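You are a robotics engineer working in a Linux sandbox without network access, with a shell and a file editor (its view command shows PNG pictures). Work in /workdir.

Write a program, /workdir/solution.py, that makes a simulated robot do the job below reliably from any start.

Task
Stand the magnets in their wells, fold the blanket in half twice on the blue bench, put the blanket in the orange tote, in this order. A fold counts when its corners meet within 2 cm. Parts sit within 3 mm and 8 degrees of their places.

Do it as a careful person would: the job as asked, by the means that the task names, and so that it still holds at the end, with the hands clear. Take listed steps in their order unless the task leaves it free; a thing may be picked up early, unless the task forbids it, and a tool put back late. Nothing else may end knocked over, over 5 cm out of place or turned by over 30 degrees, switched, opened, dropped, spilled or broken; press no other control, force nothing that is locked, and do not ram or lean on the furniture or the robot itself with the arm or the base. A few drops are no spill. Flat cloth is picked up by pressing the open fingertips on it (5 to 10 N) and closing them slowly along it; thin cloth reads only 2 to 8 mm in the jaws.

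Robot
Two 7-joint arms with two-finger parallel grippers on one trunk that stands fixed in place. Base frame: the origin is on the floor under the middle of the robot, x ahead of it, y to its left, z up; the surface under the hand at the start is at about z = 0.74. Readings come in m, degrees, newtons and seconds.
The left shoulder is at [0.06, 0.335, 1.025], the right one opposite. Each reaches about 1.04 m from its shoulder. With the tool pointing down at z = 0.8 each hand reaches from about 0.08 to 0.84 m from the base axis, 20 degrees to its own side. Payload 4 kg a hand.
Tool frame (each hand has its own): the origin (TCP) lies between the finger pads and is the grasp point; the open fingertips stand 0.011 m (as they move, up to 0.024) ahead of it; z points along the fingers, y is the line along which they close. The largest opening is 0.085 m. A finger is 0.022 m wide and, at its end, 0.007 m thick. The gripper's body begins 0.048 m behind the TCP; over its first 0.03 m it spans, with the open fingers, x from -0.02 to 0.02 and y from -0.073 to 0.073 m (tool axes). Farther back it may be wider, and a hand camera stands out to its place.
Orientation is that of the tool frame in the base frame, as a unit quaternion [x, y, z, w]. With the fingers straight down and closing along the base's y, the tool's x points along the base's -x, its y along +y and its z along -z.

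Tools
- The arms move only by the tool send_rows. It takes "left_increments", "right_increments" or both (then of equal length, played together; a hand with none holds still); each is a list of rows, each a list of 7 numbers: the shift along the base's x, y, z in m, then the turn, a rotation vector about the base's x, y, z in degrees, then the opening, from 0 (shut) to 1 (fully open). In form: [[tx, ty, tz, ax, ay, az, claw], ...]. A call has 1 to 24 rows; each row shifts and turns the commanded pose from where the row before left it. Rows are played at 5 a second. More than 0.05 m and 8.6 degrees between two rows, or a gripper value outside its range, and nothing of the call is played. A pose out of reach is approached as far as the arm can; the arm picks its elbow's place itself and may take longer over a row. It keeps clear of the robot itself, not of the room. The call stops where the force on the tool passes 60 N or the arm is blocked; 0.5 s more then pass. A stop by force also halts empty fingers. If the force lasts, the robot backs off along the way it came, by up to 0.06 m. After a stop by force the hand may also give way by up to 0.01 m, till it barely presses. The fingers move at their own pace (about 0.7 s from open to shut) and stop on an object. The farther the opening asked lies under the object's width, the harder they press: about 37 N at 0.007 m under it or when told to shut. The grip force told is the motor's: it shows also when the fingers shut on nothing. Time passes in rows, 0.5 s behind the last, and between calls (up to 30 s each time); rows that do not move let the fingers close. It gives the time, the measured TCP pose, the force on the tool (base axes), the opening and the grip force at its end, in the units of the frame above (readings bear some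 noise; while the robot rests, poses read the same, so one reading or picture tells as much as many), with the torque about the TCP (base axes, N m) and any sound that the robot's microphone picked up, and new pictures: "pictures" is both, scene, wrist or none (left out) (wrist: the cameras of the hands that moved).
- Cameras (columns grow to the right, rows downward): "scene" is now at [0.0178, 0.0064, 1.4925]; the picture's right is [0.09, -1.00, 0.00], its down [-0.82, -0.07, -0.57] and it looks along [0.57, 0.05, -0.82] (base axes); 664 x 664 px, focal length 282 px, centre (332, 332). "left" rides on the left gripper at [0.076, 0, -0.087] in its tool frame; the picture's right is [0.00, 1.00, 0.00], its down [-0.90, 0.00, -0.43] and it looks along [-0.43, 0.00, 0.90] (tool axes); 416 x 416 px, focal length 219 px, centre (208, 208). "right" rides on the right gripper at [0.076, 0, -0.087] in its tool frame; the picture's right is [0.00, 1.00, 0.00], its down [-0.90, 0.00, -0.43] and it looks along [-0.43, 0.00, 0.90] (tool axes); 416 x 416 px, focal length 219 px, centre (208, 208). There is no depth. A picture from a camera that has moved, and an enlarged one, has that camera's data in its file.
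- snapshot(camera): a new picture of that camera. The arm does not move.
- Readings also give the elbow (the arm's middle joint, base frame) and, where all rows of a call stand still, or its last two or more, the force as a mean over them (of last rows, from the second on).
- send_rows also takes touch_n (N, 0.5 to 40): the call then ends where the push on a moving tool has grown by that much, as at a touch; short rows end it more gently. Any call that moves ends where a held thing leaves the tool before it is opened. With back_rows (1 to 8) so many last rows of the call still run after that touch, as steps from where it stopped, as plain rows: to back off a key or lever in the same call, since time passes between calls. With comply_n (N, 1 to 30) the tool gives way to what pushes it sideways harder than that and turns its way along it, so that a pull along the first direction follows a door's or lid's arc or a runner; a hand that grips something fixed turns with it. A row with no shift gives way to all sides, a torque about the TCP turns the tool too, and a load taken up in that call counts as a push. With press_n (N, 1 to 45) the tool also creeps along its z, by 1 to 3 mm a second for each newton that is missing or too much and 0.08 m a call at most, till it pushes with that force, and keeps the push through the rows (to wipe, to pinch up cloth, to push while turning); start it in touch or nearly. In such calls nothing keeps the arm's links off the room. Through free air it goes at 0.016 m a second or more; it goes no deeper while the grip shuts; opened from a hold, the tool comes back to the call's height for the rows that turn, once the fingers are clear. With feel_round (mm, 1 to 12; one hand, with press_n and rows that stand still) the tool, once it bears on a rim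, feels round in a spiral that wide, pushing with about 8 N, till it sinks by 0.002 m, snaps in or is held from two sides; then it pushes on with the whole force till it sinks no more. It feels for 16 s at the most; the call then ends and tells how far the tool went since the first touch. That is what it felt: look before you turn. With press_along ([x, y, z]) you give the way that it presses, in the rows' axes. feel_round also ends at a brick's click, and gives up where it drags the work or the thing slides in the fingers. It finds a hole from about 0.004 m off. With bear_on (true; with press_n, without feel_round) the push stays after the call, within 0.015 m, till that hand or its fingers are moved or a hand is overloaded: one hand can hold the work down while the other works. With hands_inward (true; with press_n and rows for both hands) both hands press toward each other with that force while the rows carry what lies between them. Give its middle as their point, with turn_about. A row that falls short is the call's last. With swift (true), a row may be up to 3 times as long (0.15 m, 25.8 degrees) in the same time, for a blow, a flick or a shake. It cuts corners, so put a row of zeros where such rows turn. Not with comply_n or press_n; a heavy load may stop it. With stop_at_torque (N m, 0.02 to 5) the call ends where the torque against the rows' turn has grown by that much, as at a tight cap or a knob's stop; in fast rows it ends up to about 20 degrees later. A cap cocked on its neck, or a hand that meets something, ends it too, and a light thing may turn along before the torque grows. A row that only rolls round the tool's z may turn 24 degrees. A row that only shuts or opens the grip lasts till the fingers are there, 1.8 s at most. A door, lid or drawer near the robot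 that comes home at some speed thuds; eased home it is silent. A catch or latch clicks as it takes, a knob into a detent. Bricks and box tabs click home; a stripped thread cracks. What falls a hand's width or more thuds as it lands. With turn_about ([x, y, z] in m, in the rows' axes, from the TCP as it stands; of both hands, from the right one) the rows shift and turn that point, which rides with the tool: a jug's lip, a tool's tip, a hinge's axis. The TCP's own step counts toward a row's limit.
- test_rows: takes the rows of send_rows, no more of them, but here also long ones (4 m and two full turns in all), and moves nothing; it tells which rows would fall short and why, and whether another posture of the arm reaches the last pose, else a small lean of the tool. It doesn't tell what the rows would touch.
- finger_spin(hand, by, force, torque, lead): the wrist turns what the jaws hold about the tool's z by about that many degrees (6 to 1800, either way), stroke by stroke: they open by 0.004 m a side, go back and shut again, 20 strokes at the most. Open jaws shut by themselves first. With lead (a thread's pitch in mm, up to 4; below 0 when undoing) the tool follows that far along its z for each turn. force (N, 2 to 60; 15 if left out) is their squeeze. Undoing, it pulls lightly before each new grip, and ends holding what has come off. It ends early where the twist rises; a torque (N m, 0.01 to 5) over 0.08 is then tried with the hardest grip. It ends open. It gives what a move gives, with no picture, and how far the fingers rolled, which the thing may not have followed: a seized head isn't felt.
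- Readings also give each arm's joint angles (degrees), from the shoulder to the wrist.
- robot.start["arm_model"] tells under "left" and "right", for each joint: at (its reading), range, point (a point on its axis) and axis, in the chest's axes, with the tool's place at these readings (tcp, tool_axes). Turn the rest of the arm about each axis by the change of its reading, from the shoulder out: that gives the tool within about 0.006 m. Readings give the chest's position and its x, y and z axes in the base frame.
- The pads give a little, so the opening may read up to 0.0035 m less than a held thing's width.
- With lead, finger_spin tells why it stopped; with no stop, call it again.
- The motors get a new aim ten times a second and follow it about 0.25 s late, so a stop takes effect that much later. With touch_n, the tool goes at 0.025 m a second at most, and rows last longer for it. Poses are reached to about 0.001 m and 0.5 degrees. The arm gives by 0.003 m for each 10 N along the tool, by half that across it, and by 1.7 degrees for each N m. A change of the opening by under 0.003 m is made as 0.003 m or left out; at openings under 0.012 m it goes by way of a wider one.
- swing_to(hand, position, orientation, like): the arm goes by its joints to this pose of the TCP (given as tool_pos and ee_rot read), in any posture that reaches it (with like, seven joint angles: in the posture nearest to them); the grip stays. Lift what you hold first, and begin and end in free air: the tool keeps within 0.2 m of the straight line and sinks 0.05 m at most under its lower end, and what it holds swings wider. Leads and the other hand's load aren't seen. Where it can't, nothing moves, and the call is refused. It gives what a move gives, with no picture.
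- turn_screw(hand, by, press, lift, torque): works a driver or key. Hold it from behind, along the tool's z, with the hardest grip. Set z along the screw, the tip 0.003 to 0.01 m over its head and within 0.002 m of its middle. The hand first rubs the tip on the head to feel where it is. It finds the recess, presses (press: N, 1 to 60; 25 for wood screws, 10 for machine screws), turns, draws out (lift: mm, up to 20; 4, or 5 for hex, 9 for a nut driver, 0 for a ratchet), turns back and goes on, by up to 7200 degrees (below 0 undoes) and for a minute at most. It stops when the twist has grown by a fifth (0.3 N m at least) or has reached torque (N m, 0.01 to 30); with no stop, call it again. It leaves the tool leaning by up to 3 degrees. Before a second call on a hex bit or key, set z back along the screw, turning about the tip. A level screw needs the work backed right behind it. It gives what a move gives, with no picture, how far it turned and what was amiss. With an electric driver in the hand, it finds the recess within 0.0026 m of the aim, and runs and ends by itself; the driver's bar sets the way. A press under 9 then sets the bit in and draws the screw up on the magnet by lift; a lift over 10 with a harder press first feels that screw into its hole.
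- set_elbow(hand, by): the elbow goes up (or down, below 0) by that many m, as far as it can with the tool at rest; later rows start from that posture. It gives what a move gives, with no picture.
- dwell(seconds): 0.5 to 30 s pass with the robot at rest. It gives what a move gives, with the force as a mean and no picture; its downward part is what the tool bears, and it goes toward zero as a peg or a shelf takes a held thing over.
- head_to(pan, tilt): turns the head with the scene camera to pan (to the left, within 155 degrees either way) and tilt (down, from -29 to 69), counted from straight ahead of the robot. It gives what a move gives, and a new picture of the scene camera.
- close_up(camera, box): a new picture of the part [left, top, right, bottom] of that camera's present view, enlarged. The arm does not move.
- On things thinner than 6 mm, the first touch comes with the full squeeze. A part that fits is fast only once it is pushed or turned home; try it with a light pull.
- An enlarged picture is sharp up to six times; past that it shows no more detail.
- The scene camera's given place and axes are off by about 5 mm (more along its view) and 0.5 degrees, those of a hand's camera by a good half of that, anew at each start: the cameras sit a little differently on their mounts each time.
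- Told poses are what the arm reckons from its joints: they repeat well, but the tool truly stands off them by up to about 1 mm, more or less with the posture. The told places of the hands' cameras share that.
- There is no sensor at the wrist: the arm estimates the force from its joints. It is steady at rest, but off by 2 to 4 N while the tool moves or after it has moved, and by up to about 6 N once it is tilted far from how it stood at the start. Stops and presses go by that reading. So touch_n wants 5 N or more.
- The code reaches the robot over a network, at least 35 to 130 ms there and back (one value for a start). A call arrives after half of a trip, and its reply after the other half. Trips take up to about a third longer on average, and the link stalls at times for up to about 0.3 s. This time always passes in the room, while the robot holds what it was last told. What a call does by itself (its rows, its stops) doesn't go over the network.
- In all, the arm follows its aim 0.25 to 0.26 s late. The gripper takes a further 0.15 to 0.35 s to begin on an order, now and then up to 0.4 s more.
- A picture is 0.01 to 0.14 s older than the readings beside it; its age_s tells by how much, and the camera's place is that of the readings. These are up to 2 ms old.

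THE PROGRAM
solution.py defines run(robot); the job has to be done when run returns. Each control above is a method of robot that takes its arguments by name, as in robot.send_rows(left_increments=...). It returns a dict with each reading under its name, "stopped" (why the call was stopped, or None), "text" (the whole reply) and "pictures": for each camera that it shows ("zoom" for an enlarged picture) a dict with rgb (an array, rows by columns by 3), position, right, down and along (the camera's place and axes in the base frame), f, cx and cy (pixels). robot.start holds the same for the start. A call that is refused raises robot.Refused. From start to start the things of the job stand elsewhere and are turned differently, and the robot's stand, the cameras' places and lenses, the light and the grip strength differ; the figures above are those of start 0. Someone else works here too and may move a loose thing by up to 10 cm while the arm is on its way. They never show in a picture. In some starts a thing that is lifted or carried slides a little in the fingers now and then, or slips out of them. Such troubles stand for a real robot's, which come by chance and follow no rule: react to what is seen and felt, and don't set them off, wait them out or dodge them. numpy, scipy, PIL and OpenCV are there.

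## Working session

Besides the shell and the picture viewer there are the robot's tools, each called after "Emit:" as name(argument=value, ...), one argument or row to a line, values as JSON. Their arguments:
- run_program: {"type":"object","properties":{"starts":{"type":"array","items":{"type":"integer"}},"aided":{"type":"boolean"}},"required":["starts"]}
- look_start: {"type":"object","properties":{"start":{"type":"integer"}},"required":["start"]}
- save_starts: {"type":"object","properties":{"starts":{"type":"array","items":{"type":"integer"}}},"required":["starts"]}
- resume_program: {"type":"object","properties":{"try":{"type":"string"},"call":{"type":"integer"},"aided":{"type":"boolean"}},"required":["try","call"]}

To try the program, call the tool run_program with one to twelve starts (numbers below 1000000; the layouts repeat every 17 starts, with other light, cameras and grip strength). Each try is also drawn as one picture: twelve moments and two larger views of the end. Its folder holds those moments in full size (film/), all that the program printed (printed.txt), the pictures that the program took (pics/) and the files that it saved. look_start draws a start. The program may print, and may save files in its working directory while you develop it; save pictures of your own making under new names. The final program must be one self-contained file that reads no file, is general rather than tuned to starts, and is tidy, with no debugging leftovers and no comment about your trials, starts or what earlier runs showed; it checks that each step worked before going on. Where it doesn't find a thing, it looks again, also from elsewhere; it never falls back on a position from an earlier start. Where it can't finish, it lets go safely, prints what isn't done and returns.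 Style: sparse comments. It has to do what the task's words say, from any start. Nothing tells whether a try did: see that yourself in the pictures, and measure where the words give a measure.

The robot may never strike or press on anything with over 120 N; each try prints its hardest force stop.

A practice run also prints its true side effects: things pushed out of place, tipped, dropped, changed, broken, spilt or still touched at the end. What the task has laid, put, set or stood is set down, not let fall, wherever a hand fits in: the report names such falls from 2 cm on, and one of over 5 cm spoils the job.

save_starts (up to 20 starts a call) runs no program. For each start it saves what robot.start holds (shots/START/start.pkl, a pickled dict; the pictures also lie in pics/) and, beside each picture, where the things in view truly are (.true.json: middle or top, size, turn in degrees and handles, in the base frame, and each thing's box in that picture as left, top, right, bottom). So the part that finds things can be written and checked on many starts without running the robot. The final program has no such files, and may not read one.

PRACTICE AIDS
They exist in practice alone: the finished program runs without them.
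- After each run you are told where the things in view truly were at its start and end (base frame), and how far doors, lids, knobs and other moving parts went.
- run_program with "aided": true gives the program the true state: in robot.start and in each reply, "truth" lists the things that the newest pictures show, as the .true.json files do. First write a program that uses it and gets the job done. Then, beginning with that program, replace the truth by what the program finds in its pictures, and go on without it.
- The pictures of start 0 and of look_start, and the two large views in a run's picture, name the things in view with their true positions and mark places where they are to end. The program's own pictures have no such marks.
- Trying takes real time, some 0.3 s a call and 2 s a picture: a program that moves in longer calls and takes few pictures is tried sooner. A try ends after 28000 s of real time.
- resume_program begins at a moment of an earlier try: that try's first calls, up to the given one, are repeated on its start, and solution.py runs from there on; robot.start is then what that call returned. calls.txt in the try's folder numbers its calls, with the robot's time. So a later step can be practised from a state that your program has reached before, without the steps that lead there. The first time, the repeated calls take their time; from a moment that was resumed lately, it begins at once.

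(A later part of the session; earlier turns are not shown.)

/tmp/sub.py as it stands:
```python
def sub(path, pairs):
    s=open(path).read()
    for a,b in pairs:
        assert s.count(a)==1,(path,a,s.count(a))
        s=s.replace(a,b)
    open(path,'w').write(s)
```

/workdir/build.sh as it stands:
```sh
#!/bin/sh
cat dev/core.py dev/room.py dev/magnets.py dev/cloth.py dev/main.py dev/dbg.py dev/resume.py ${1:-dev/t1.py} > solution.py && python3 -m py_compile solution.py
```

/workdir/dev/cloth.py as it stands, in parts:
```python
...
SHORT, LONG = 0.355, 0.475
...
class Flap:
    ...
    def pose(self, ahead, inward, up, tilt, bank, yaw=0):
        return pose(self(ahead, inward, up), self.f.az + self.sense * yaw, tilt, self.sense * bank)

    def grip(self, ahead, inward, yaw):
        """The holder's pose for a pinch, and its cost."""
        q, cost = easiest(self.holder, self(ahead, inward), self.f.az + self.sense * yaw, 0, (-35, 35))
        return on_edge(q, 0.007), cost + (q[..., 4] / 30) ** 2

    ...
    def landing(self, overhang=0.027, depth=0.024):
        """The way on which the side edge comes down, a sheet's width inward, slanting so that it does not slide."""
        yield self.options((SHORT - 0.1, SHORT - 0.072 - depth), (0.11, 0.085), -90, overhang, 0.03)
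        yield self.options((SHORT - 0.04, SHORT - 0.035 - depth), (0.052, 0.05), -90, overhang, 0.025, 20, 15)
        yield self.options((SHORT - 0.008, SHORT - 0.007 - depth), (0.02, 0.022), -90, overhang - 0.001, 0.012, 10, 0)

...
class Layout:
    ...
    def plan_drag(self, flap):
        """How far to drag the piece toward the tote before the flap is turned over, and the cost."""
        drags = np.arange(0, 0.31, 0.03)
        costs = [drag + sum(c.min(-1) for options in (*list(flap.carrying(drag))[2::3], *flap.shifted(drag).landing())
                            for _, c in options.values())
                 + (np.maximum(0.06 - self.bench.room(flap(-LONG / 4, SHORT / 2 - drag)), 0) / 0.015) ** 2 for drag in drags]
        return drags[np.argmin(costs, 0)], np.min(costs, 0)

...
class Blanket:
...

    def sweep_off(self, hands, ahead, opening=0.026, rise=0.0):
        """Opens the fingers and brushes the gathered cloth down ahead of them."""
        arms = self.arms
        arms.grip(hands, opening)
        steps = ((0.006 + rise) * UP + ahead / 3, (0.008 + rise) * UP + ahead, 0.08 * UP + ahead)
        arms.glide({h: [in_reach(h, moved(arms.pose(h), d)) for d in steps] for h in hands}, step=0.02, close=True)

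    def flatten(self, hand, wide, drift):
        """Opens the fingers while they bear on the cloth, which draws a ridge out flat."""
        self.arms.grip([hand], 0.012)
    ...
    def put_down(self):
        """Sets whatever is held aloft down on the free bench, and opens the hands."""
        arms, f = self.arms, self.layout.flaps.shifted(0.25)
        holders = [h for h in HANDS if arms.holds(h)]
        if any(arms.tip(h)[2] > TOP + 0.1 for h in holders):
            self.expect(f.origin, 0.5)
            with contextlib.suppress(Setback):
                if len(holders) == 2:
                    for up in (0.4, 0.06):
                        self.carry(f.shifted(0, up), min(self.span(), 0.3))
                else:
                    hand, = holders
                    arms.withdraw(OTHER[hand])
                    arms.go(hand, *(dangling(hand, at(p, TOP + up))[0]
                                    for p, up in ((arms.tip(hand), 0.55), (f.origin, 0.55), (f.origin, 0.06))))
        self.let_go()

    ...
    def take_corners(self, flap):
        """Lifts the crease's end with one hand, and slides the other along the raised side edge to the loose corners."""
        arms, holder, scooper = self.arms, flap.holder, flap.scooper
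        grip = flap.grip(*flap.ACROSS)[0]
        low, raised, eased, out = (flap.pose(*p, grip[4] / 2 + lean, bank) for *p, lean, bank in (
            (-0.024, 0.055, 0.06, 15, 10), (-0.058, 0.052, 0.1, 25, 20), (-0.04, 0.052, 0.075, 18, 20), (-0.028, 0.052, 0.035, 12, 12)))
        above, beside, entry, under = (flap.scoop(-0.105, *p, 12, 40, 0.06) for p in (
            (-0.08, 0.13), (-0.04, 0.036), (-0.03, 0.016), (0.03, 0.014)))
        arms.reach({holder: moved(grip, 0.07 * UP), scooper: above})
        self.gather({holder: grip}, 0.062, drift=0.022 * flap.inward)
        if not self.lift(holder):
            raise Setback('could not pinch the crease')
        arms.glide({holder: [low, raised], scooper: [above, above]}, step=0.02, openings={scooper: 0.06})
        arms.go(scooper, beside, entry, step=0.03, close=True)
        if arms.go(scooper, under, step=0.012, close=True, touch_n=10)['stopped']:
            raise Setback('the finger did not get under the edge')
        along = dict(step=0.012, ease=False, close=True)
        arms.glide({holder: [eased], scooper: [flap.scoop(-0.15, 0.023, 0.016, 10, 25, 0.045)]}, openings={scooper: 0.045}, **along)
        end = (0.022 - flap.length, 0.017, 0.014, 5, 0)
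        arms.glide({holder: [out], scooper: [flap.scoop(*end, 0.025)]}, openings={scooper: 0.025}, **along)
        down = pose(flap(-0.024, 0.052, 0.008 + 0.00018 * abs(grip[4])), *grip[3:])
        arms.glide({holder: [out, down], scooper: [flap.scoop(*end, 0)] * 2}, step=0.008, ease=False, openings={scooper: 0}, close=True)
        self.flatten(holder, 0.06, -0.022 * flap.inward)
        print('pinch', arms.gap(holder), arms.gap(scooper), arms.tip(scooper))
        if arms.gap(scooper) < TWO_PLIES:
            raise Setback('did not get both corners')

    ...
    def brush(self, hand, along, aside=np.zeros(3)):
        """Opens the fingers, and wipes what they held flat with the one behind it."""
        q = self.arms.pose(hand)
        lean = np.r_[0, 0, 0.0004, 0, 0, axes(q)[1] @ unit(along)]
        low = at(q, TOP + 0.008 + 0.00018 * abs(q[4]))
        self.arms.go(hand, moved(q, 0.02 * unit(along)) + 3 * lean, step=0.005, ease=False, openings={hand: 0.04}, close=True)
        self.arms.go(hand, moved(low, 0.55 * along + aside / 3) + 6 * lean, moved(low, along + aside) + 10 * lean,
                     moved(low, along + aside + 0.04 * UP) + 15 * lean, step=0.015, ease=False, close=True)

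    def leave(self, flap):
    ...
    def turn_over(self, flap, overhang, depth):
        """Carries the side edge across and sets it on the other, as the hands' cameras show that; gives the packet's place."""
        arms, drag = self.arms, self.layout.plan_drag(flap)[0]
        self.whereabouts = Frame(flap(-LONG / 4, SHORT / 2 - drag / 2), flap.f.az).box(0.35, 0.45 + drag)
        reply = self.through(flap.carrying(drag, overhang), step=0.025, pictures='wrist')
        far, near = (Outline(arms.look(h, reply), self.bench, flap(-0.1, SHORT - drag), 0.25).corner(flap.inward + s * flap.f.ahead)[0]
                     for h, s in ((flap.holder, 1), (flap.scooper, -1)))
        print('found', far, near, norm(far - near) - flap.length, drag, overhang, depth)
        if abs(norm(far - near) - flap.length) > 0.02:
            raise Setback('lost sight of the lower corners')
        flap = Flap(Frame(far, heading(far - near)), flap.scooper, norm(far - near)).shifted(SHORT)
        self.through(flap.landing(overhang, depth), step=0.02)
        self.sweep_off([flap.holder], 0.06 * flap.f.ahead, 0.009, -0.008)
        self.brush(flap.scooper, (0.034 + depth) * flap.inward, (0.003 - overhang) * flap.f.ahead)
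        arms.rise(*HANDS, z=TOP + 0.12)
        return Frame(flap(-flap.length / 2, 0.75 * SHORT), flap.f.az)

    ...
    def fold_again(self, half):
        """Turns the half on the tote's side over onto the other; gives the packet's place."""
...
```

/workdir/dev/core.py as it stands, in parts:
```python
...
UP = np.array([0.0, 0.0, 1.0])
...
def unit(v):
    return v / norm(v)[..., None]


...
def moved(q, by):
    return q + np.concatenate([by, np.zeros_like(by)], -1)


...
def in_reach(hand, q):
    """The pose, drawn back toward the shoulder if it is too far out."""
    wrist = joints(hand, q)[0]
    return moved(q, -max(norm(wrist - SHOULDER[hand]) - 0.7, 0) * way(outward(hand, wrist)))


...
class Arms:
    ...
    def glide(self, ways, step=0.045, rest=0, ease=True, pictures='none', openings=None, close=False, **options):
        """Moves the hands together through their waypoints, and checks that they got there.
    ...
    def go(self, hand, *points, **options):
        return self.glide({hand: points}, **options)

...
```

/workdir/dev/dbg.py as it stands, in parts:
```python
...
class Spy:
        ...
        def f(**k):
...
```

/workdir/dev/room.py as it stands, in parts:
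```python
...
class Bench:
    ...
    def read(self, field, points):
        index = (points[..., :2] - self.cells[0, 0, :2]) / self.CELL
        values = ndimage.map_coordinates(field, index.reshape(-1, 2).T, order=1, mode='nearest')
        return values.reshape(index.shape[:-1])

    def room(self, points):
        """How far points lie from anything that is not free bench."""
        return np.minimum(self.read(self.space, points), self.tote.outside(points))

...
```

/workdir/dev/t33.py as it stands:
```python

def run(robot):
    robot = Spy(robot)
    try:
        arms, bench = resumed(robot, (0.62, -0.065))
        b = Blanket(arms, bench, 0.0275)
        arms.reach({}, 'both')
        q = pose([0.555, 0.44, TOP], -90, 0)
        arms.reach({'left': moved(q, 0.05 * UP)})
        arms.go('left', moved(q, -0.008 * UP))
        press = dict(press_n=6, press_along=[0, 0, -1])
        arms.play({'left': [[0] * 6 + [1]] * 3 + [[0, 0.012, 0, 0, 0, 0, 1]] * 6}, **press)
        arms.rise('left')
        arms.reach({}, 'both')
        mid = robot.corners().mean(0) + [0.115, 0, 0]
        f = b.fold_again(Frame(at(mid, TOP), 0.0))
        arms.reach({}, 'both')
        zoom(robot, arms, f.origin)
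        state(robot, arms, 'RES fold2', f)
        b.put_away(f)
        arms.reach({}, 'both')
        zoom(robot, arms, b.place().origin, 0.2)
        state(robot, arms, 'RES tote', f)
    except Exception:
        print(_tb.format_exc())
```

View /workdir/v/a.png

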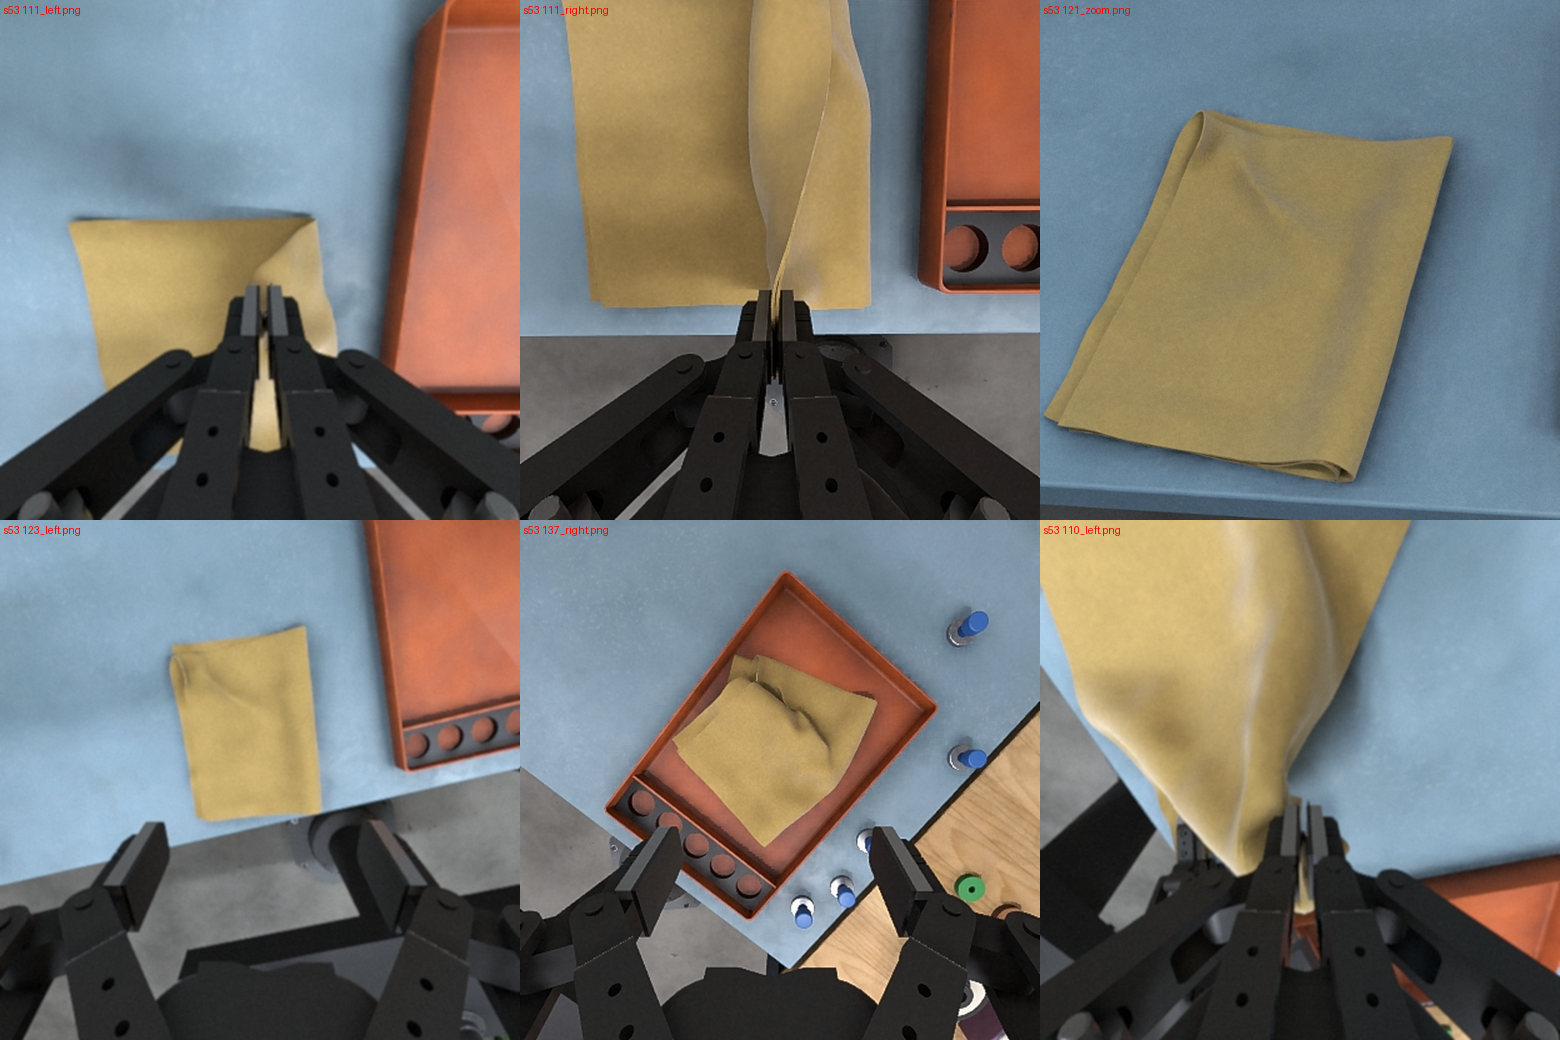

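```bash
cd /workdir && cat > /tmp/e.py <<'EOF'
exec(open('dev/sub.py').read())
sub('dev/cloth.py', [
("""(0.052, 0.05), -90, overhang, 0.025, 20, 15)""", """(0.052, 0.05), -90, overhang, 0.025, 20, 30)"""),
("""overhang - 0.001, 0.012, 10, 0)""", """overhang - 0.001, 0.012, 10, 15)"""),
("""        drags = np.arange(0, 0.31, 0.03)""", """        drags = np.arange(0, 0.31, 0.025)"""),
("""(np.maximum(0.06 - self.bench.room(flap(-LONG / 4, SHORT / 2 - drag)), 0) / 0.015) ** 2""", """(np.maximum(0.06 - self.bench.room(flap(-LONG / 4, SHORT / 2 - drag)), 0) / 0.02) ** 2"""),
("""    def sweep_off(self, hands, ahead, opening=0.026, rise=0.0):
        \"\"\"Opens the fingers and brushes the gathered cloth down ahead of them.\"\"\"
        arms = self.arms
        arms.grip(hands, opening)
        steps = ((0.006 + rise) * UP + ahead / 3, (0.008 + rise) * UP + ahead, 0.08 * UP + ahead)
        arms.glide({h: [in_reach(h, moved(arms.pose(h), d)) for d in steps] for h in hands}, step=0.02, close=True)
""", """    def sweep_off(self, hands, ahead, opening=0.026, rise=0.0):
        \"\"\"Opens the fingers and brushes the gathered cloth down ahead of them.\"\"\"
        arms = self.arms
        arms.grip(hands, opening)
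        steps = ((0.006 + rise) * UP + ahead / 3, (0.008 + rise) * UP + ahead, 0.08 * UP + ahead)
        with contextlib.suppress(Setback):
            arms.glide({h: [in_reach(h, moved(arms.pose(h), d)) for d in steps] for h in hands}, step=0.02, close=True,
                       openings=dict.fromkeys(hands, max(opening, 0.026)))
"""),
("""self.sweep_off([flap.holder], 0.06 * flap.f.ahead, 0.009, -0.008)""", """self.sweep_off([flap.holder], 0.065 * flap.f.ahead, 0.012, -0.011)"""),
("""        self.arms.go(hand, moved(q, 0.02 * unit(along)) + 3 * lean, step=0.005, ease=False, openings={hand: 0.04}, close=True)
        self.arms.go(hand, moved(low, 0.55 * along + aside / 3) + 6 * lean, moved(low, along + aside) + 10 * lean,
                     moved(low, along + aside + 0.04 * UP) + 15 * lean, step=0.015, ease=False, close=True)
""", """        with contextlib.suppress(Setback):
            self.arms.go(hand, moved(q, 0.02 * unit(along)) + 3 * lean, step=0.005, ease=False, openings={hand: 0.04}, close=True)
        with contextlib.suppress(Setback):
            self.arms.go(hand, moved(low, 0.55 * along + aside / 3) + 6 * lean, moved(low, along + aside) + 10 * lean,
                         moved(low, along + aside + 0.04 * UP) + 15 * lean, step=0.015, ease=False, close=True)
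"""),
("""(-0.024, 0.055, 0.06, 15, 10), (-0.058, 0.052, 0.1, 25, 20), (-0.04, 0.052, 0.075, 18, 20)""", """(-0.022, 0.055, 0.06, 15, 10), (-0.05, 0.052, 0.1, 25, 20), (-0.036, 0.052, 0.075, 18, 20)"""),
("""end = (0.022 - flap.length, 0.017, 0.014, 5, 0)""", """end = (0.015 - flap.length, 0.017, 0.014, 5, 0)"""),
])
EOF
python3 /tmp/e.py && ./build.sh dev/t33.py && cat dev/sub.py && cat dev/room.py dev/magnets.py
```

```text
def sub(path, pairs):
    s=open(path).read()
    for a,b in pairs:
        assert s.count(a)==1,(path,a,s.count(a))
        s=s.replace(a,b)
    open(path,'w').write(s)


# ---------------------------------------------------------------- the tote and the bench

RIM, FLOOR = 0.032, 0.004


class Tote(Frame):
    """The tote's middle and long axis, as one view shows them."""

    def __init__(self, view, az):
        orange = view.orange()
        ring = next(iter(rings(ndimage.binary_dilation(orange, iterations=3))), None)
        if ring is None:
            raise Setback('the tote is not in view')
        ring = cv2.convexHull(np.concatenate(rings(orange & filled(ring, orange))))[:, 0]
        rim = view.ground(ring, TOP + RIM)
        centre, size, turn = cv2.minAreaRect(rim[:, :2].astype(np.float32))
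        self.width, self.length = sorted(size)
        if not 0.12 < self.width < self.length < 0.6:
            raise Setback('the tote is not in view')
        turn += 90 * (size[0] < size[1])
        super().__init__(np.r_[centre, TOP], az + wrap(2 * (turn - az)) / 2)
        fullness = cv2.contourArea(rim[:, :2].astype(np.float32)) / (self.width * self.length)
        self.whole = view.shows(rim, 3).all() and ring[:, 1].max() < 0.81 * len(view.rgb) and fullness > 0.93

    def outside(self, points):
        """How far points lie outside the rim."""
        ahead, left = self.local(points)
        return np.maximum(abs(ahead) - self.length / 2, abs(left) - self.width / 2)

    def row(self, end):
        """Points on the strip across one end of the tote."""
        return self.shifted(end * (self.length / 2 - 0.03), RIM / 2).box(0.05, self.width)

    def divider(self, wells):
        """Where along the tote the wall behind the row of wells stands, given where that is."""
        return 2 * wells - math.copysign(self.length / 2, wells)


def sight_tote(arms):
    """The tote as the scene camera shows it."""
    view = arms.look('scene')
    pan = float(heading(view.axes[2]))
    for turn in (35, -35, 70, -70, 0):
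        try:
            return Tote(view, pan)
        except Setback:
            view = arms.look('scene', arms.call('head_to', pan=pan + turn, tilt=50))
    raise Setback('the tote was not found')


def survey_tote(arms, tote):
    """The tote and a view of it from above."""
    for margin in (0.07, 0.12, 0.18, 0.12):
        view = arms.overlook(tote.shifted(0, RIM).box(tote.length + margin, tote.width + margin))
        try:
            tote = Tote(view, tote.az)
        except Setback:
            arms.reach({})
            tote = sight_tote(arms)
            continue
        print('tote', tote.origin, tote.az, tote.length, tote.width, tote.whole)
        if tote.whole:
            return tote, view
    raise Setback('got no clear view of the tote')


class Bench:
    """A map of the blue bench: its near edge, the blanket's place, and the room round that."""
    CELL, RADIUS = 0.005, 0.9

    def __init__(self, views, centre, tote):
        self.tote = tote
        self.cells = cells = grid(at(centre, TOP), self.RADIUS, self.CELL)
        blue = ndimage.binary_opening(np.any([v.sample(v.pale_blue(), cells) > 0.5 for v in views], 0), iterations=2)
        if not blue.any():
            raise Setback('the bench is not in view')
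        ring = rings(ndimage.binary_closing(blue, iterations=4))[0]
        hull = filled(cv2.convexHull(ring), blue)
        yellow = np.any([v.sample(v.yellow(), cells) > 0.5 for v in views], 0) & hull & ~blue
        heap = next(iter(rings(ndimage.binary_opening(yellow, iterations=2))), None)
        if heap is None:
            raise Setback('the blanket is not in view')
        heap = filled(heap, blue)
        self.heap = cells[heap].mean(0)
        free = (blue | ndimage.binary_dilation(heap, iterations=4)) & hull
        free = ~ndimage.binary_opening(~free, iterations=2, border_value=1) | (tote.outside(cells) < 0.03) & hull
        self.space = self.CELL * (ndimage.distance_transform_edt(free) - ndimage.distance_transform_edt(~free) - 2)
        self.clutter = self.CELL * ndimage.distance_transform_edt(~ndimage.binary_opening(hull & ~free, iterations=3))
        self.front = self.near_edge(ring)
        self.ahead = self.front.ahead
        self.depth = self.front.local(cells[hull])[0].max()
        spots = cells[::3, ::3].reshape(-1, 3)
        self.spots = spots[(self.room(spots) > 0.012) & (norm(spots - self.heap) < 0.55)]
        self.middle = self.spots[self.room(self.spots).argmax()]

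    def near_edge(self, ring):
        rim = self.cells[ring[:, 1], ring[:, 0]]
        corners = cv2.approxPolyDP(cv2.convexHull(ring), 3, True)[:, 0]
        corners = self.cells[corners[:, 1], corners[:, 0]]
        sides = [line(a, b) for a, b in zip(corners, np.roll(corners, 1, 0))]
        sides = [Frame(f.origin, f.az + 180 * (f.local(self.heap)[0] < 0)) for f in sides]
        f = max(sides, key=lambda f: (f.origin @ f.ahead > 0) * (abs(f.local(rim)[0]) < 0.015).sum())
        ahead, left = f.local(rim[abs(f.local(rim)[0]) < 0.02])
        slope, offset = np.polyfit(left, ahead, 1)
        return Frame(f(offset + 2 * self.CELL), wrap(f.az - math.degrees(slope)))

    def read(self, field, points):
        index = (points[..., :2] - self.cells[0, 0, :2]) / self.CELL
        values = ndimage.map_coordinates(field, index.reshape(-1, 2).T, order=1, mode='nearest')
        return values.reshape(index.shape[:-1])

    def room(self, points):
        """How far points lie from anything that is not free bench."""
        return np.minimum(self.read(self.space, points), self.tote.outside(points))

    def crowding(self, points):
        """A cost for cloth that is drawn along close by the tote or other things."""
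        return (np.maximum(0.07 - np.minimum(self.read(self.clutter, points), self.tote.outside(points)), 0).max(0) / 0.025) ** 2

    def headroom(self, centres, radii):
        """How far some balls keep from what stands on the bench and from the wall behind it."""
        outside = self.tote.outside(centres)
        floor = np.where(abs(outside) < 0.7 * radii + 0.004, RIM + 0.004, (outside < 0) * 0.008)
        wall = self.depth - 0.05 - self.front.local(centres)[0]
        floor = np.where(self.read(self.clutter, centres) < radii + 0.01, np.where(wall < 0.22, 0.3, 0.13), floor)
        return (np.minimum(centres[..., 2] - TOP - floor, wall) - radii).min(-1)

    def edge(self, margin):
        """Frames along the near edge that have free bench to both sides."""
        along = self.front.local(self.heap)[1] + np.arange(-0.5, 0.5, 0.01)[:, None]
        room = np.min([self.room(self.front(a, along + s * margin)) for a in (0.04, 0.14, 0.24) for s in (-1, 0, 1)], 0)
        along = along[room >= min(room.max(), 0.004)]
        return Frame(self.front(0, along), np.full(len(along), self.front.az))


def line(left, right):
    return Frame((left + right) / 2, heading(left - right) - 90)


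def survey_bench(arms, tote):
    """Maps the bench from the head and both hands; the head turns for more views if need be."""
    reply = arms.reach({}, pictures='both')
    views = [arms.look(camera, reply) for camera in ('scene', *HANDS)]
    for turn in (35, -35, 0):
        with contextlib.suppress(Setback):
            bench = Bench(views, arms.focus, tote)
            arms.focus = bench.middle
            return bench
        views.append(arms.look('scene', arms.call('head_to', pan=float(heading(tote.origin)) + turn, tilt=50)))
    raise Setback('the blanket was not found on the blue bench')


# ---------------------------------------------------------------- the magnets

KNOB, KNOB_LEVEL, WELL, WELL_DEPTH, WELL_LEVEL = 0.011, 0.029, 0.017, 0.01, 0.011
CARRY = 0.047


def knobs(view, level=KNOB_LEVEL):
    return [p for p in view.patches(view.deep_blue(), TOP + level) if 0.55 * KNOB < p.radius < 1.7 * KNOB]


def wells(view):
    red = view.r - (view.g + view.b) / 2
    floors = (view.r > 1.2 * view.g) & (red > 15) & (red > 0.45 * ndimage.maximum_filter(red, 7))
    return [p for p in view.patches(floors, TOP + WELL_LEVEL) if 0.75 * WELL < p.radius < 1.2 * WELL and p.roundness > 0.75]


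def apart(a, b):
    return norm((a - b)[..., :2])


def nearest(patches, point):
    best = min(patches, key=lambda p: apart(p.middle, point), default=None)
    if best is None or apart(best.middle, point) > 0.02:
        raise Setback('a magnet or a well is not where it was seen')
    return best


def lying_way(knob):
    """The way from the stem to the knob of a magnet that lies on its side."""
    spread = knob.points - knob.middle
    along, across = np.linalg.svd(spread, full_matrices=False)[2][:2]
    return along * np.sign((spread @ along) @ (spread @ across) ** 2)


def gripping(point, az, tilt, foot):
    """The pose in which the fingertips hold the knob of a magnet that stands at a point."""
    q = pose(at(point, TOP + foot + KNOB_LEVEL), az, tilt)
    return moved(q, 0.011 * axes(q)[2])


def peering(point, az, tilt):
    """A pose from which the hand's camera looks steeply down on a point, past the fingers."""
    q = pose(at(point, TOP + 0.075), az, np.minimum(tilt, 30))
    x, _, z = axes(q)
    slant = np.radians(np.clip(0, q[..., 4:5] - 20, q[..., 4:5] + 8))
    return moved(q, at(0.111 * z - 0.076 * x, 0) - 0.15 * np.tan(slant) * way(q[..., 3]))


class Magnets:
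    def __init__(self, arms, tote):
        self.arms, self.tote = arms, tote
        self.seats, self.count, self.end = [], 1, 0

    def loose(self, view):
        """The magnets in view that have not been stood in a well."""
        return [p.middle for p in knobs(view) if self.tote.outside(p.middle) < 0.25
                and all(apart(p.middle, self.tote(*seat)) > 0.02 for seat in self.seats)]

    def survey(self):
        """The loose magnets and the empty wells; the row of wells gets a second look if it is not all accounted for."""
        arms = self.arms
        self.tote, view = survey_tote(arms, self.tote)
        self.end = self.end or min((-1, 1), key=lambda end: view.sample(view.r, self.tote.row(end)).mean())
        row = self.tote.row(self.end)
        close = arms.enlarge(view, row)
        for last in (False, True):
            seen = [p.middle for p in knobs(close, FLOOR + KNOB_LEVEL)]
            seats = [seat for seat in self.seats if any(apart(p, self.tote(*seat)) < 0.015 for p in seen)]
            empty = [p.middle for p in wells(close) if self.tote.outside(p.middle) < -WELL]
            print('survey', len(seats), len(empty), len(self.loose(view)), [round(1000 * min(apart(p, self.tote(*seat)) for p in seen + [UP])) for seat in self.seats])
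            if last or len(seats) == len(self.seats) and len(seats + empty) >= max(self.count, len(seats + self.loose(view))):
                break
            close = arms.overlook(row)
        self.seats, self.count = seats, max(self.count, len(seats + empty))
        return self.loose(view), empty

    def search(self):
        """Looks for loose magnets all round the tote."""
        for ahead, left in ((0.2, 0), (-0.25, 0), (0, -0.25), (0, 0.3), (0.25, -0.2), (0.25, 0.3)):
            view = self.arms.overlook(Frame(self.tote(ahead, left), self.tote.az).box(0.3, 0.3))
            loose = [p for p in self.loose(view) if self.tote.outside(p) > 0]
            if loose:
                return loose
        return []

    def foot(self, magnet):
        return FLOOR * (self.tote.outside(magnet) < 0)

    def effort(self, hand, q):
        idle = OTHER[hand]
        return (strain(hand, q) + straightness(hand, q) + (wrap(q[..., 3] - outward(hand, q)) / 250) ** 2
                + 5 * (clearance({hand: q, idle: self.arms.rest_pose(idle)}) < 0.08))

    def plan(self, magnet, well, others):
        """The hand, its tilt, and its headings at the magnet and at the well."""
        tote, tilts = self.tote, np.arange(-25, 41, 5)
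        picks = gripping(magnet, (tote.az + np.arange(0, 360, 15))[:, None], tilts, 0)
        drops = gripping(well, (tote.az + np.arange(0, 360, 90))[:, None], tilts, FLOOR)
        x, y, z = (a[..., None, :] for a in axes(picks))
        edges = np.array(list(itertools.product((-0.011, 0, 0.011), (-0.028, -0.018, 0.018, 0.028), (0, 0.02))))
        fingers = picks[..., None, :3] + edges[:, :1] * x + edges[:, 1:2] * y - edges[:, 2:] * z
        divider = abs(tote.local(fingers)[0] - tote.divider(tote.local(well)[0])) + np.maximum(tote.outside(fingers), 0)
        room = np.min([abs(tote.outside(fingers)), divider, *(apart(fingers, p) - KNOB for p in others)], 0).min(-1)
        plans = []
        for h in HANDS:
            pick_cost, drop_cost = (self.effort(h, q) + strain(h, peering(p, q[..., 3], tilts))
                                    for q, p in ((picks, magnet), (drops, well)))
            pick_cost += (np.maximum(0.012 - room, 0) / 0.008) ** 2
            drop_cost[1::2] += 0.15
            cost = pick_cost.min(0) + drop_cost.min(0) + (tilts / 45) ** 2
            i = cost.argmin()
            plans.append((cost[i], h, tilts[i], picks[pick_cost[:, i].argmin(), i, 3], drops[drop_cost[:, i].argmin(), i, 3]))
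        print('plan', min(plans))
        return min(plans)[1:]

    def calibrate(self, hand):
        for spot in (self.tote(0.1, 0.25), self.tote(0.05), self.tote(0, 0.2), self.tote(0.3, 0.2)):
            if hand not in self.arms.shift:
                self.arms.view_at(hand, easiest(hand, at(spot, TOP + 0.1) - 0.03 * way(outward(hand, spot)), tilts=(0, 70))[0])

    def carry(self, hand, *points, **options):
        self.arms.go(hand, *points, **options)
        if not self.arms.holds(hand):
            raise Setback('the magnet slipped out')

    def grasp(self, hand, q):
        """Comes down round the knob and grips it."""
        arms = self.arms
        arms.go(hand, moved(q, 0.045 * UP), moved(q, 0.028 * UP))
        arms.go(hand, q, step=0.005, ease=False, touch_n=8)
        if arms.tip(hand)[2] > q[2] + 0.011:
            raise Setback('something is in the way of the fingers')
        arms.grip([hand], 0)
        print('miss', q[:3] - arms.tip(hand), arms.gap(hand))
        if not KNOB < arms.gap(hand) < 2.4 * KNOB:
            raise Setback('missed the magnet')

    def lower(self, hand, q):
        """Comes down toward a pose until the magnet bears on something; gives the height that is left."""
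        self.carry(hand, moved(q, -0.008 * UP), step=0.0025, ease=False, touch_n=7)
        return self.arms.tip(hand)[2] - q[2]

    def bring(self, hand, q, up=0.02):
        """Carries the magnet over the tote's rim, and down to just above a pose."""
        here = self.arms.pose(hand)
        z = max(here[2], q[2] + CARRY - FLOOR)
        self.carry(hand, moved(here, (z - here[2]) * UP), moved(q, (z - q[2]) * UP), step=0.035)
        self.carry(hand, moved(q, up * UP), step=0.005, ease=False, touch_n=8)

    def set_upright(self, hand, view, magnet):
        """Lays a tipped magnet out on the tote's floor, where there is room to turn it onto its base."""
        arms, foot = self.arms, self.foot(magnet)
        knob = nearest(knobs(view, foot + KNOB), magnet)
        axis = lying_way(knob)
        flips, tilts = np.array([0, 180])[:, None, None], np.arange(0, 31, 10)[:, None]
        ways = self.tote.az + np.arange(0, 360, 15)
        spots = self.tote(0, 0, FLOOR) + 0.06 * way(ways)
        start = pose(at(knob.middle + 0.004 * axis, TOP + foot + 0.004), heading(axis) + flips, tilts)
        start[..., 2] += KNOB * np.sin(np.radians(tilts))
        rest = pose(spots, ways + flips, tilts)
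        rest[..., 2] = start[..., 2] - foot + FLOOR
        under, over = pose(spots + 0.006 * UP, ways, -25), pose(spots + 0.03 * UP, ways, 55)
        cost = sum(self.effort(hand, q) for q in (start, rest, under, over)) + (tilts / 30) ** 2
        i, j, k = np.unravel_index(cost.argmin(), cost.shape)
        print('upright', cost.min(), knob.middle, axis, start[i, j, 0], rest[i, j, k])
        arms.claw[hand] = 0.04 / STROKE
        self.grasp(hand, start[i, j, 0])
        self.bring(hand, rest[i, j, k], 0.008)
        self.lower(hand, rest[i, j, k])
        arms.grip([hand], 0.04)
        arms.rise(hand, z=TOP + 0.06)
        knob = nearest(knobs(arms.view_from(hand, peering(spots[k], ways[k], 0), rest=2), FLOOR + KNOB), spots[k])
        axis = lying_way(knob)
        self.grasp(hand, pose(at(knob.middle + 0.002 * axis, under[k, 2]), heading(axis), -25))
        self.bring(hand, over[k], 0.014)
        self.lower(hand, over[k])
        arms.grip([hand], 0.045)

    def insert(self, hand, q):
        """Lowers the held magnet into a well, trying round the aim if it lands on the rim."""
        self.bring(hand, q, WELL_DEPTH + 0.005)
        for offset in (np.zeros(3), *0.0017 * way(q[3] + np.array([0, 180, 60, 240, 120, 300]))):
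            if offset.any():
                self.carry(hand, moved(self.arms.pose(hand), 0.004 * UP), moved(q, offset + (WELL_DEPTH + 0.005) * UP))
            height = self.lower(hand, moved(q, offset))
            print('height', height, q[:3] - self.arms.tip(hand))
            if height < 0.7 * WELL_DEPTH:
                return
        raise Setback('the magnet did not go into its well')

    def move(self, magnet, well, others):
        """Looks closely at the well and at the magnet, and brings the one into the other."""
        arms, foot = self.arms, self.foot(magnet)
        hand, tilt, pick_az, drop_az = self.plan(magnet, well, others)
        self.calibrate(hand)
        arms.reach({hand: moved(peering(well, drop_az, tilt), 0.04 * UP)})
        arms.claw[hand] = (0.031 if foot else 0.036) / STROKE
        grip = None
        try:
            if well is not magnet:
                well = nearest(wells(arms.view_from(hand, peering(well, drop_az, tilt), rest=2)), well).middle
            view = arms.view_from(hand, peering(magnet, pick_az, tilt), rest=2)
            knob = nearest(knobs(view, foot + KNOB_LEVEL), magnet)
            print('knob', knob.middle, knob.radius, knob.roundness, 'well', well)
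            if knob.roundness < 0.84:
                return self.set_upright(hand, view, knob.middle)
            q = gripping(knob.middle, pick_az, tilt, foot)
            self.grasp(hand, q)
            grip = arms.pose(hand)
            ahead = (q - grip)[:3] @ way(pick_az)
            if well is magnet:
                grip = pose(self.tote(0, 0, grip[2] - TOP), pick_az, tilt)
                raise Setback('a magnet covers the last well')
            self.insert(hand, gripping(well - ahead * way(drop_az), drop_az, tilt, FLOOR + grip[2] - q[2]))
            self.seats.append(self.tote.local(well))
        except Setback as setback:
            print('setback', setback)
            if arms.holds(hand):
                grip = pose(self.tote(0, 0, 0.03), *arms.pose(hand)[3:]) if grip is None else grip
                self.bring(hand, grip, 0.012)
                self.lower(hand, moved(grip, -0.015 * UP))
        finally:
            arms.grip([hand], max(0.031, arms.gap(hand)))
            arms.rise(hand, z=TOP + 0.08)

    def stand(self):
        """Stands magnets in the wells until all are full."""
        for _ in range(20):
            loose, empty = self.survey()
            empty = empty or [p for p in loose if self.tote.outside(p) < 0]
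            if len(self.seats) >= self.count and not empty:
                return
            loose = loose or self.search()
            if not loose or not empty:
                break
            magnet = min(loose, key=self.tote.outside)
            others = [p for p in loose if p is not magnet] + [self.tote(*seat) for seat in self.seats]
            with contextlib.suppress(Setback):
                self.move(magnet, max(empty, key=lambda p: apart(p, magnet)), others)
        raise Setback('not every well has its magnet')

    def check(self):
        self.survey()
        if len(self.seats) < self.count:
            raise Setback('a magnet has left its well')

    def bed(self):
        """Where along the tote the middle of its large compartment lies."""
        wells = np.mean(self.seats, 0)[0]
        return (self.tote.divider(wells) - math.copysign(self.tote.length / 2, wells)) / 2
```

Emit:
resume_program(
  try="068_start53",
  call=63,
  aided=true,
)

```text
start 53: the program ran to its end; ended at 325 s after 57 calls; force stops 0; side effects: none; picture: runs/087_start53/film.png
truly, at the start (base frame, m): magnet middle [0.494, -0.23, 0.757], turned -92.0 degrees; magnet middle [0.55, -0.253, 0.757], turned 2.0 degrees; magnet middle [0.622, -0.236, 0.757], turned -80.0 degrees; magnet middle [0.886, -0.148, 0.757], turned -121.0 degrees; magnet middle [0.778, -0.253, 0.757], turned -119.0 degrees; blanket middle [0.64, 0.321, 0.765], its own corners [[0.501, 0.353, 0.741], [0.606, 0.287, 0.741], [0.72, 0.382, 0.741], [0.679, 0.27, 0.756]], 19% lying open; blue bench top [0.725, 0.434, 0.74], turned 90.0 degrees; orange tote top [0.648, -0.065, 0.744], turned -90.0 degrees; small wire spool middle [0.55, -0.428, 0.769], turned -90.0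 degrees; tote middle [0.62, -0.065, 0.756], turned -90.0 degrees; spool washer middle [0.66, -0.385, 0.745], turned -90.0 degrees; brake disc middle [0.66, -0.46, 0.745], turned -90.0 degrees
truly, at the end (base frame, m): magnet middle [0.494, -0.23, 0.757], turned -92.0 degrees; magnet middle [0.55, -0.253, 0.757], turned 2.0 degrees; magnet middle [0.622, -0.236, 0.757], turned -80.0 degrees; magnet middle [0.886, -0.148, 0.757], turned -121.0 degrees; magnet middle [0.778, -0.253, 0.757], turned -119.0 degrees; blanket middle [0.661, -0.101, 0.755], its own corners [[0.567, -0.019, 0.745], [0.556, -0.023, 0.747], [0.571, 0.001, 0.75], [0.562, -0.029, 0.746]], 22% lying open; blue bench top [0.725, 0.434, 0.74], turned 90.0 degrees; orange tote top [0.648, -0.065, 0.744], turned -90.0 degrees; tote middle [0.62, -0.065, 0.756], turned -90.0 degrees; fire grate middle [0.48, 0.7, 0.752], turned 0.0 degrees; spool washer middle [0.66, -0.385, 0.745], turned -90.0 degrees; flue top middle [0.6, 0.697, 0.75], turned -90.0 degrees; small wire spool middle [0.55, -0.428, 0.769], turned -90.0 degrees; firebrick liner middle [0.74, 0.674, 0.803], turned -90.0 degrees; firebrick liner middle [0.74, 0.726, 0.803], turned -90.0 degrees; brake disc middle [0.66, -0.46, 0.745], turned -90.0 degrees
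```

```bash
cd /workdir && cat > dev/v.sh <<'EOF'
#!/bin/sh
grep -v '^     >' runs/$1/log.txt | sed 's/send_rows //; s/<fold_again[^ ]*//; s/<fold_and[^ ]*//; s/real=[0-9]*//; s/q\[[^]]*\]//g' | cut -c1-${2:-200} | grep -v "room\|TRUE\|snapshot"
EOF
chmod +x dev/v.sh; dev/v.sh 087_start53 | sed -n '/^\[19\]/,$p'; ls runs/087_start53/pics | grep png | tr '\n' ' '
```

```text
[19] take_corners t=234.5   | l [0.643  0.2339 0.7489] F[-1.1, -1.9, -0.9] gap 0.0037 g29.4  | r [0.4494 0.2004 0.754 ] F[1.0, 0.7, 1.9] gap 0.0023 g30.1 
     c [[0.469, 0.533, 0.741], [0.428, 0.187, 0.764], [0.43, 0.18, 0.771], [0.463, 0.525, 0.741]] open 0.47 top 0.772
[20] grip<flatten<take_corners t=235.6   | l [0.642  0.2338 0.7487] F[0.5, -1.8, 0.2] gap 0.0115 g0.1 
[21] flatten<take_corners t=238.0   | l [0.6426 0.2124 0.7362] F[1.3, -0.8, 1.9] gap 0.06 g0.6 
## pinch 0.06 0.0023 [0.4494 0.2004 0.754 ]
[22] take_tab t=242.0  left | l [0.5512 0.2214 0.8887] F[3.2, -2.9, -1.5] gap 0.0851 g0.0 
## shift left None [0.9947 1.     0.9774]
## end (-0.009853057673566248, -0.005252938818058499)
[23] take_tab t=243.8   | l [0.641  0.1812 0.7994] F[1.1, -1.5, -1.8] gap 0.0851 g0.0 
[24] gather<take_tab t=245.3   | l [0.6403 0.1819 0.7433] F[0.0, -1.0, -2.3] gap 0.0559 g0.1 
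[25] gather<take_tab t=246.7   | l [0.6416 0.1815 0.7381] F[-1.4, 0.3, 9.7] gap 0.0573 g2.8 
     c [[0.469, 0.533, 0.741], [0.428, 0.187, 0.765], [0.43, 0.18, 0.772], [0.463, 0.525, 0.741]] open 0.49 top 0.772
[26] gather<take_tab t=248.7   | l [0.6185 0.1817 0.7428] F[1.8, 1.3, 10.2] gap 0.0113 g0.6 
     c [[0.469, 0.533, 0.741], [0.428, 0.187, 0.764], [0.43, 0.18, 0.771], [0.463, 0.525, 0.741]] open 0.48 top 0.771
## pinch [(0.0113, 10.2)]
[27] lift<take_tab t=250.2   | l [0.6166 0.1815 0.7429] F[1.6, -0.6, 6.3] gap 0.0037 g8.4 
## lifted [(0.0037, 8.4)]
[28] lift<take_tab t=251.2   | l [0.6139 0.1818 0.7618] F[1.9, -1.2, -2.0] gap 0.0037 g8.1 
## lifted [(0.0037, 8.1)]
## cloth [6 6 6 6 5 4 4 4 5 5 5 5 5 3 3 3 3 2 1 2 0 0 0 0 0 0 0 0 0 0 0 0 0 0 0 0 0 0 0 0 0 0 0 0 0 0 0 0 0 0] [ 9 19 20 17 13  5  0  0  0  0  0  0  0  0  0  0  0  0  0  0  0  0  0  0  0  0  0  0  0  
[29] through<turn_over t=258.6   | l [0.5827 0.1238 0.8938] F[1.8, -2.7, -0.8] gap 0.0037 g8.4  | r [0.4435 0.1244 0.8402] F[-0.4, 0.1, -0.3] gap 0.0023 g30.0 
     c [[0.436, 0.316, 0.741], [0.416, 0.124, 0.847], [0.415, 0.125, 0.855], [0.431, 0.306, 0.741]] open 0.3 top 0.908
[30] through<turn_over t=261.4  right+left | l [0.5827 0.166  0.8803] F[-0.1, -1.9, -0.4] gap 0.0037 g8.5  | r [0.4424 0.1671 0.8402] F[1.3, 0.4, -2.0] gap 0.0023 g29.9 
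     c [[0.436, 0.314, 0.741], [0.415, 0.167, 0.847], [0.414, 0.168, 0.855], [0.431, 0.305, 0.741]] open 0.3 top 0.895
## follow [0.0037, 0.0023]
## found [0.6632 0.3375 0.74  ] [0.4352 0.313  0.74  ] -0.0025514321887003255 0.225 0.018500000000000003 0.02
[31] through<turn_over t=265.2   | l [0.6087 0.3236 0.7603] F[1.5, -0.9, -1.0] gap 0.0037 g8.8  | r [0.4559 0.2872 0.7618] F[-0.4, -0.6, 1.6] gap 0.0023 g29.5 
     c [[0.436, 0.312, 0.741], [0.433, 0.28, 0.776], [0.435, 0.279, 0.785], [0.432, 0.303, 0.741]] open 0.25 top 0.785
## follow [0.0037, 0.0023]
[32] grip<sweep_off<turn_over t=266.2   | l [0.6087 0.3237 0.7604] F[1.6, -0.8, -1.1] gap 0.0115 g0.1 
[33] sweep_off<turn_over t=269.0   | l [0.6629 0.33   0.8396] F[0.1, -1.2, -1.7] gap 0.0255 g0.2 
[34] brush<turn_over t=270.5   | r [0.4536 0.3072 0.7635] F[1.5, -0.4, -0.2] gap 0.04 g0.0 
     c [[0.436, 0.313, 0.741], [0.424, 0.305, 0.746], [0.431, 0.333, 0.747], [0.432, 0.304, 0.741]] open 0.27 top 0.766
[35] brush<turn_over t=272.3   | r [0.4338 0.3388 0.7955] F[1.6, 0.3, 0.6] gap 0.04 g0.1 
     c [[0.425, 0.338, 0.741], [0.412, 0.332, 0.743], [0.423, 0.358, 0.747], [0.42, 0.33, 0.741]] open 0.27 top 0.766
[36] rise<turn_over t=273.9   | l [0.6577 0.3308 0.8604] F[1.3, -2.5, -1.4] gap 0.0255 g0.1  | r [0.4341 0.3395 0.8598] F[2.2, 1.1, 1.6] gap 0.04 g0.1 
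[37] reach t=279.4  scene+right+left | l [0.4351 0.6649 1.06  ] F[0.4, -2.2, -1.8] gap 0.0849 g0.2  | r [ 0.5575 -0.2756  1.0604] F[-0.9, 1.5, -0.6] gap 0.0851 g0.0 
[39] close_up zoom t=None  zoom
## RES fold2 [[5, -2, -2], [-9, -7, 0], [5, 18, 4], [-1, -9, -2]] worst 29 mid [420, 340, 743] [0.0849, 0.0851] 0.766 0.27
[40] reach<view_at<overlook<survey_tote<put_away t=282.6  right | r [ 0.5891 -0.0926  1.0966] F[1.1, 0.4, -1.7] gap 0.0851 g0.0 
## shift right None [0.9593 1.     0.9918]
## tote [ 0.6182 -0.0656  0.74  ] 0.17025810480117798 0.3443404734134674 0.22790968418121338 True
[41] reach<view_at<overlook<inspect<measure t=286.5  right+left | l [0.5193 0.2441 0.9949] F[2.2, -1.9, -1.5] gap 0.0849 g0.0  | r [ 0.5566 -0.2758  1.0603] F[0.6, -0.1, -0.6] gap 0.0851 g0.0 
## shift left None [0.9947 1.     0.9774]
## size [8.3755 1.3764] [-10.9393  29.2916] [1.3136 1.6849 3.9294 1.3575] [0.6577 0.3304 0.4135 0.3592 0.6544 0.1674 0.4158 0.1559]
[42] reach<take_packet<put_away t=289.9   | l [0.6243 0.1819 0.8096] F[-0.1, -2.5, -1.3] gap 0.0849 g0.0  | r [0.5273 0.125  0.8867] F[0.3, -1.2, 2.5] gap 0.0851 g0.1 
[43] gather<take_packet<put_away t=291.4   | l [0.6232 0.1825 0.7411] F[1.1, 0.2, -0.3] gap 0.06 g0.0 
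[44] gather<take_packet<put_away t=292.8   | l [0.6241 0.1828 0.7367] F[0.6, 0.9, 7.2] gap 0.0612 g2.8 
[45] gather<take_packet<put_away t=294.8   | l [0.6244 0.2032 0.7429] F[1.7, -3.8, 9.1] gap 0.0152 g0.4 
     c [[0.43, 0.327, 0.741], [0.418, 0.319, 0.742], [0.426, 0.346, 0.747], [0.425, 0.318, 0.741]] open 0.25 top 0.766
## pinch [(0.0152, 9.1)]
[46] lift<take_packet<put_away t=296.3   | l [0.6239 0.2046 0.7431] F[2.2, -1.5, 4.6] gap 0.0044 g8.6 
     c [[0.429, 0.325, 0.741], [0.416, 0.317, 0.742], [0.425, 0.345, 0.747], [0.425, 0.316, 0.741]] open 0.25 top 0.769
## lifted [(0.0044, 8.6)]
[47] lift<take_packet<put_away t=297.3   | l [0.6219 0.2066 0.762 ] F[0.7, -1.9, -0.7] gap 0.0039 g7.6 
     c [[0.428, 0.324, 0.741], [0.415, 0.315, 0.742], [0.423, 0.343, 0.747], [0.423, 0.315, 0.741]] open 0.25 top 0.784
## lifted [(0.0039, 7.6)]
[48] take_packet<put_away t=299.5  scene+right+left | l [0.6017 0.2104 0.8401] F[0.8, -1.9, -1.1] gap 0.0037 g7.0  | r [0.5273 0.1242 0.8872] F[0.2, 2.0, 1.9] gap 0.06 g0.0 
     c [[0.45, 0.311, 0.741], [0.436, 0.304, 0.742], [0.448, 0.331, 0.747], [0.445, 0.303, 0.741]] open 0.2 top 0.86
[49] take_packet<put_away t=302.4  scene+right | r [0.5229 0.2163 0.7776] F[2.0, 1.7, 1.4] gap 0.06 g0.1 
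     c [[0.452, 0.311, 0.741], [0.438, 0.305, 0.742], [0.45, 0.331, 0.747], [0.446, 0.303, 0.741]] open 0.19 top 0.86
[50] grip<take_packet<put_away t=304.7   | r [0.5231 0.2164 0.7779] F[2.4, 1.6, 1.7] gap 0.0147 g29.7 
     c [[0.452, 0.313, 0.741], [0.437, 0.307, 0.742], [0.45, 0.333, 0.747], [0.446, 0.305, 0.741]] open 0.19 top 0.86
[51] take_packet<put_away t=306.9  scene+right+left | l [0.6179 0.2078 0.7902] F[0.1, -2.1, -0.1] gap 0.0037 g7.2  | r [0.5274 0.2115 0.7847] F[1.3, 1.0, 1.1] gap 0.0147 g29.6 
     c [[0.452, 0.311, 0.741], [0.437, 0.304, 0.741], [0.45, 0.332, 0.746], [0.447, 0.303, 0.741]] open 0.2 top 0.824
## pinch 0.0037 0.0147 [0.5274 0.2115 0.7847]
[52] grip<take_packet<put_away t=308.6   | l [0.6176 0.2078 0.7904] F[0.8, -1.6, -0.6] gap 0.0497 g0.1 
[53] take_packet<put_away t=312.7  scene+left | l [0.4351 0.6654 1.0597] F[3.6, -1.3, -0.9] gap 0.0497 g0.0 
[54] put_away t=318.1  scene+right | r [ 0.6456 -0.1106  0.7655] F[0.4, 2.5, 1.6] gap 0.0147 g29.7 
     c [[0.571, -0.001, 0.745], [0.561, -0.004, 0.747], [0.577, 0.019, 0.75], [0.566, -0.011, 0.746]] open 0.2 top 0.811
## follow [0.0497, 0.0147]
[55] grip<put_away t=319.3   | r [ 0.6456 -0.1104  0.7656] F[0.3, 1.9, 1.8] gap 0.0299 g0.0 
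     c [[0.571, -0.002, 0.745], [0.561, -0.005, 0.747], [0.576, 0.018, 0.75], [0.566, -0.012, 0.746]] open 0.2 top 0.809
[56] put_away t=322.2   | r [ 0.6462 -0.1527  0.8645] F[0.9, 1.6, -2.3] gap 0.0299 g0.1 
     c [[0.567, -0.019, 0.745], [0.556, -0.023, 0.747], [0.571, 0.001, 0.75], [0.562, -0.029, 0.746]] open 0.22 top 0.794
[57] reach<view_at<overlook<inspect<measure t=324.6  right+left | l [0.4355 0.6652 1.0608] F[2.6, -1.8, -0.6] gap 0.0851 g0.0  | r [ 0.6144 -0.0911  0.963 ] F[1.2, 0.8, -1.1] gap 0.0851 g0.0 
## shift right None [0.9593 1.     0.9918]
## size [-37.4373   6.2143] [ 0.0252 15.8391] [2.6644 3.6964 5.853  5.9207] [ 0.759  -0.0176  0.5596 -0.0015  0.7859 -0.1896  0.5422 -0.1905]
## Traceback (most recent call last):
  File "solution.py", line 2017, in run
    b.put_away(f)
    ~~~~~~~~~~^^^
  File "solution.py", line 1883, in put_away
    self.check_packet(place, TOP + FLOOR + 0.002)
    ~~~~~~~~~~~~~~~~~^^^^^^^^^^^^^^^^^^^^^^^^^^^^
  File "solution.py", line 1838, in check_packet
    corners = self.measure(f, LONG / 2, PACKET, z)
  File "solution.py", line 1682, in measure
    raise Setback('the blanket does not lie as it should')
<run_path>.Setback: the blanket does not lie as it should

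087_left.png 087_right.png 088_left.png 088_right.png 088_scene.png 094_left.png 094_scene.png 095_left.png 112_left.png 122_left.png 122_right.png 130_left.png 130_right.png 130_scene.png 131_scene.png 132_zoom.png 133_right.png 134_left.png 134_right.png 142_left.png 142_right.png 142_scene.png 143_right.png 143_scene.png 145_left.png 145_right.png 145_scene.png 147_left.png 147_scene.png 148_right.png 148_scene.png 151_left.png 151_right.png 
```

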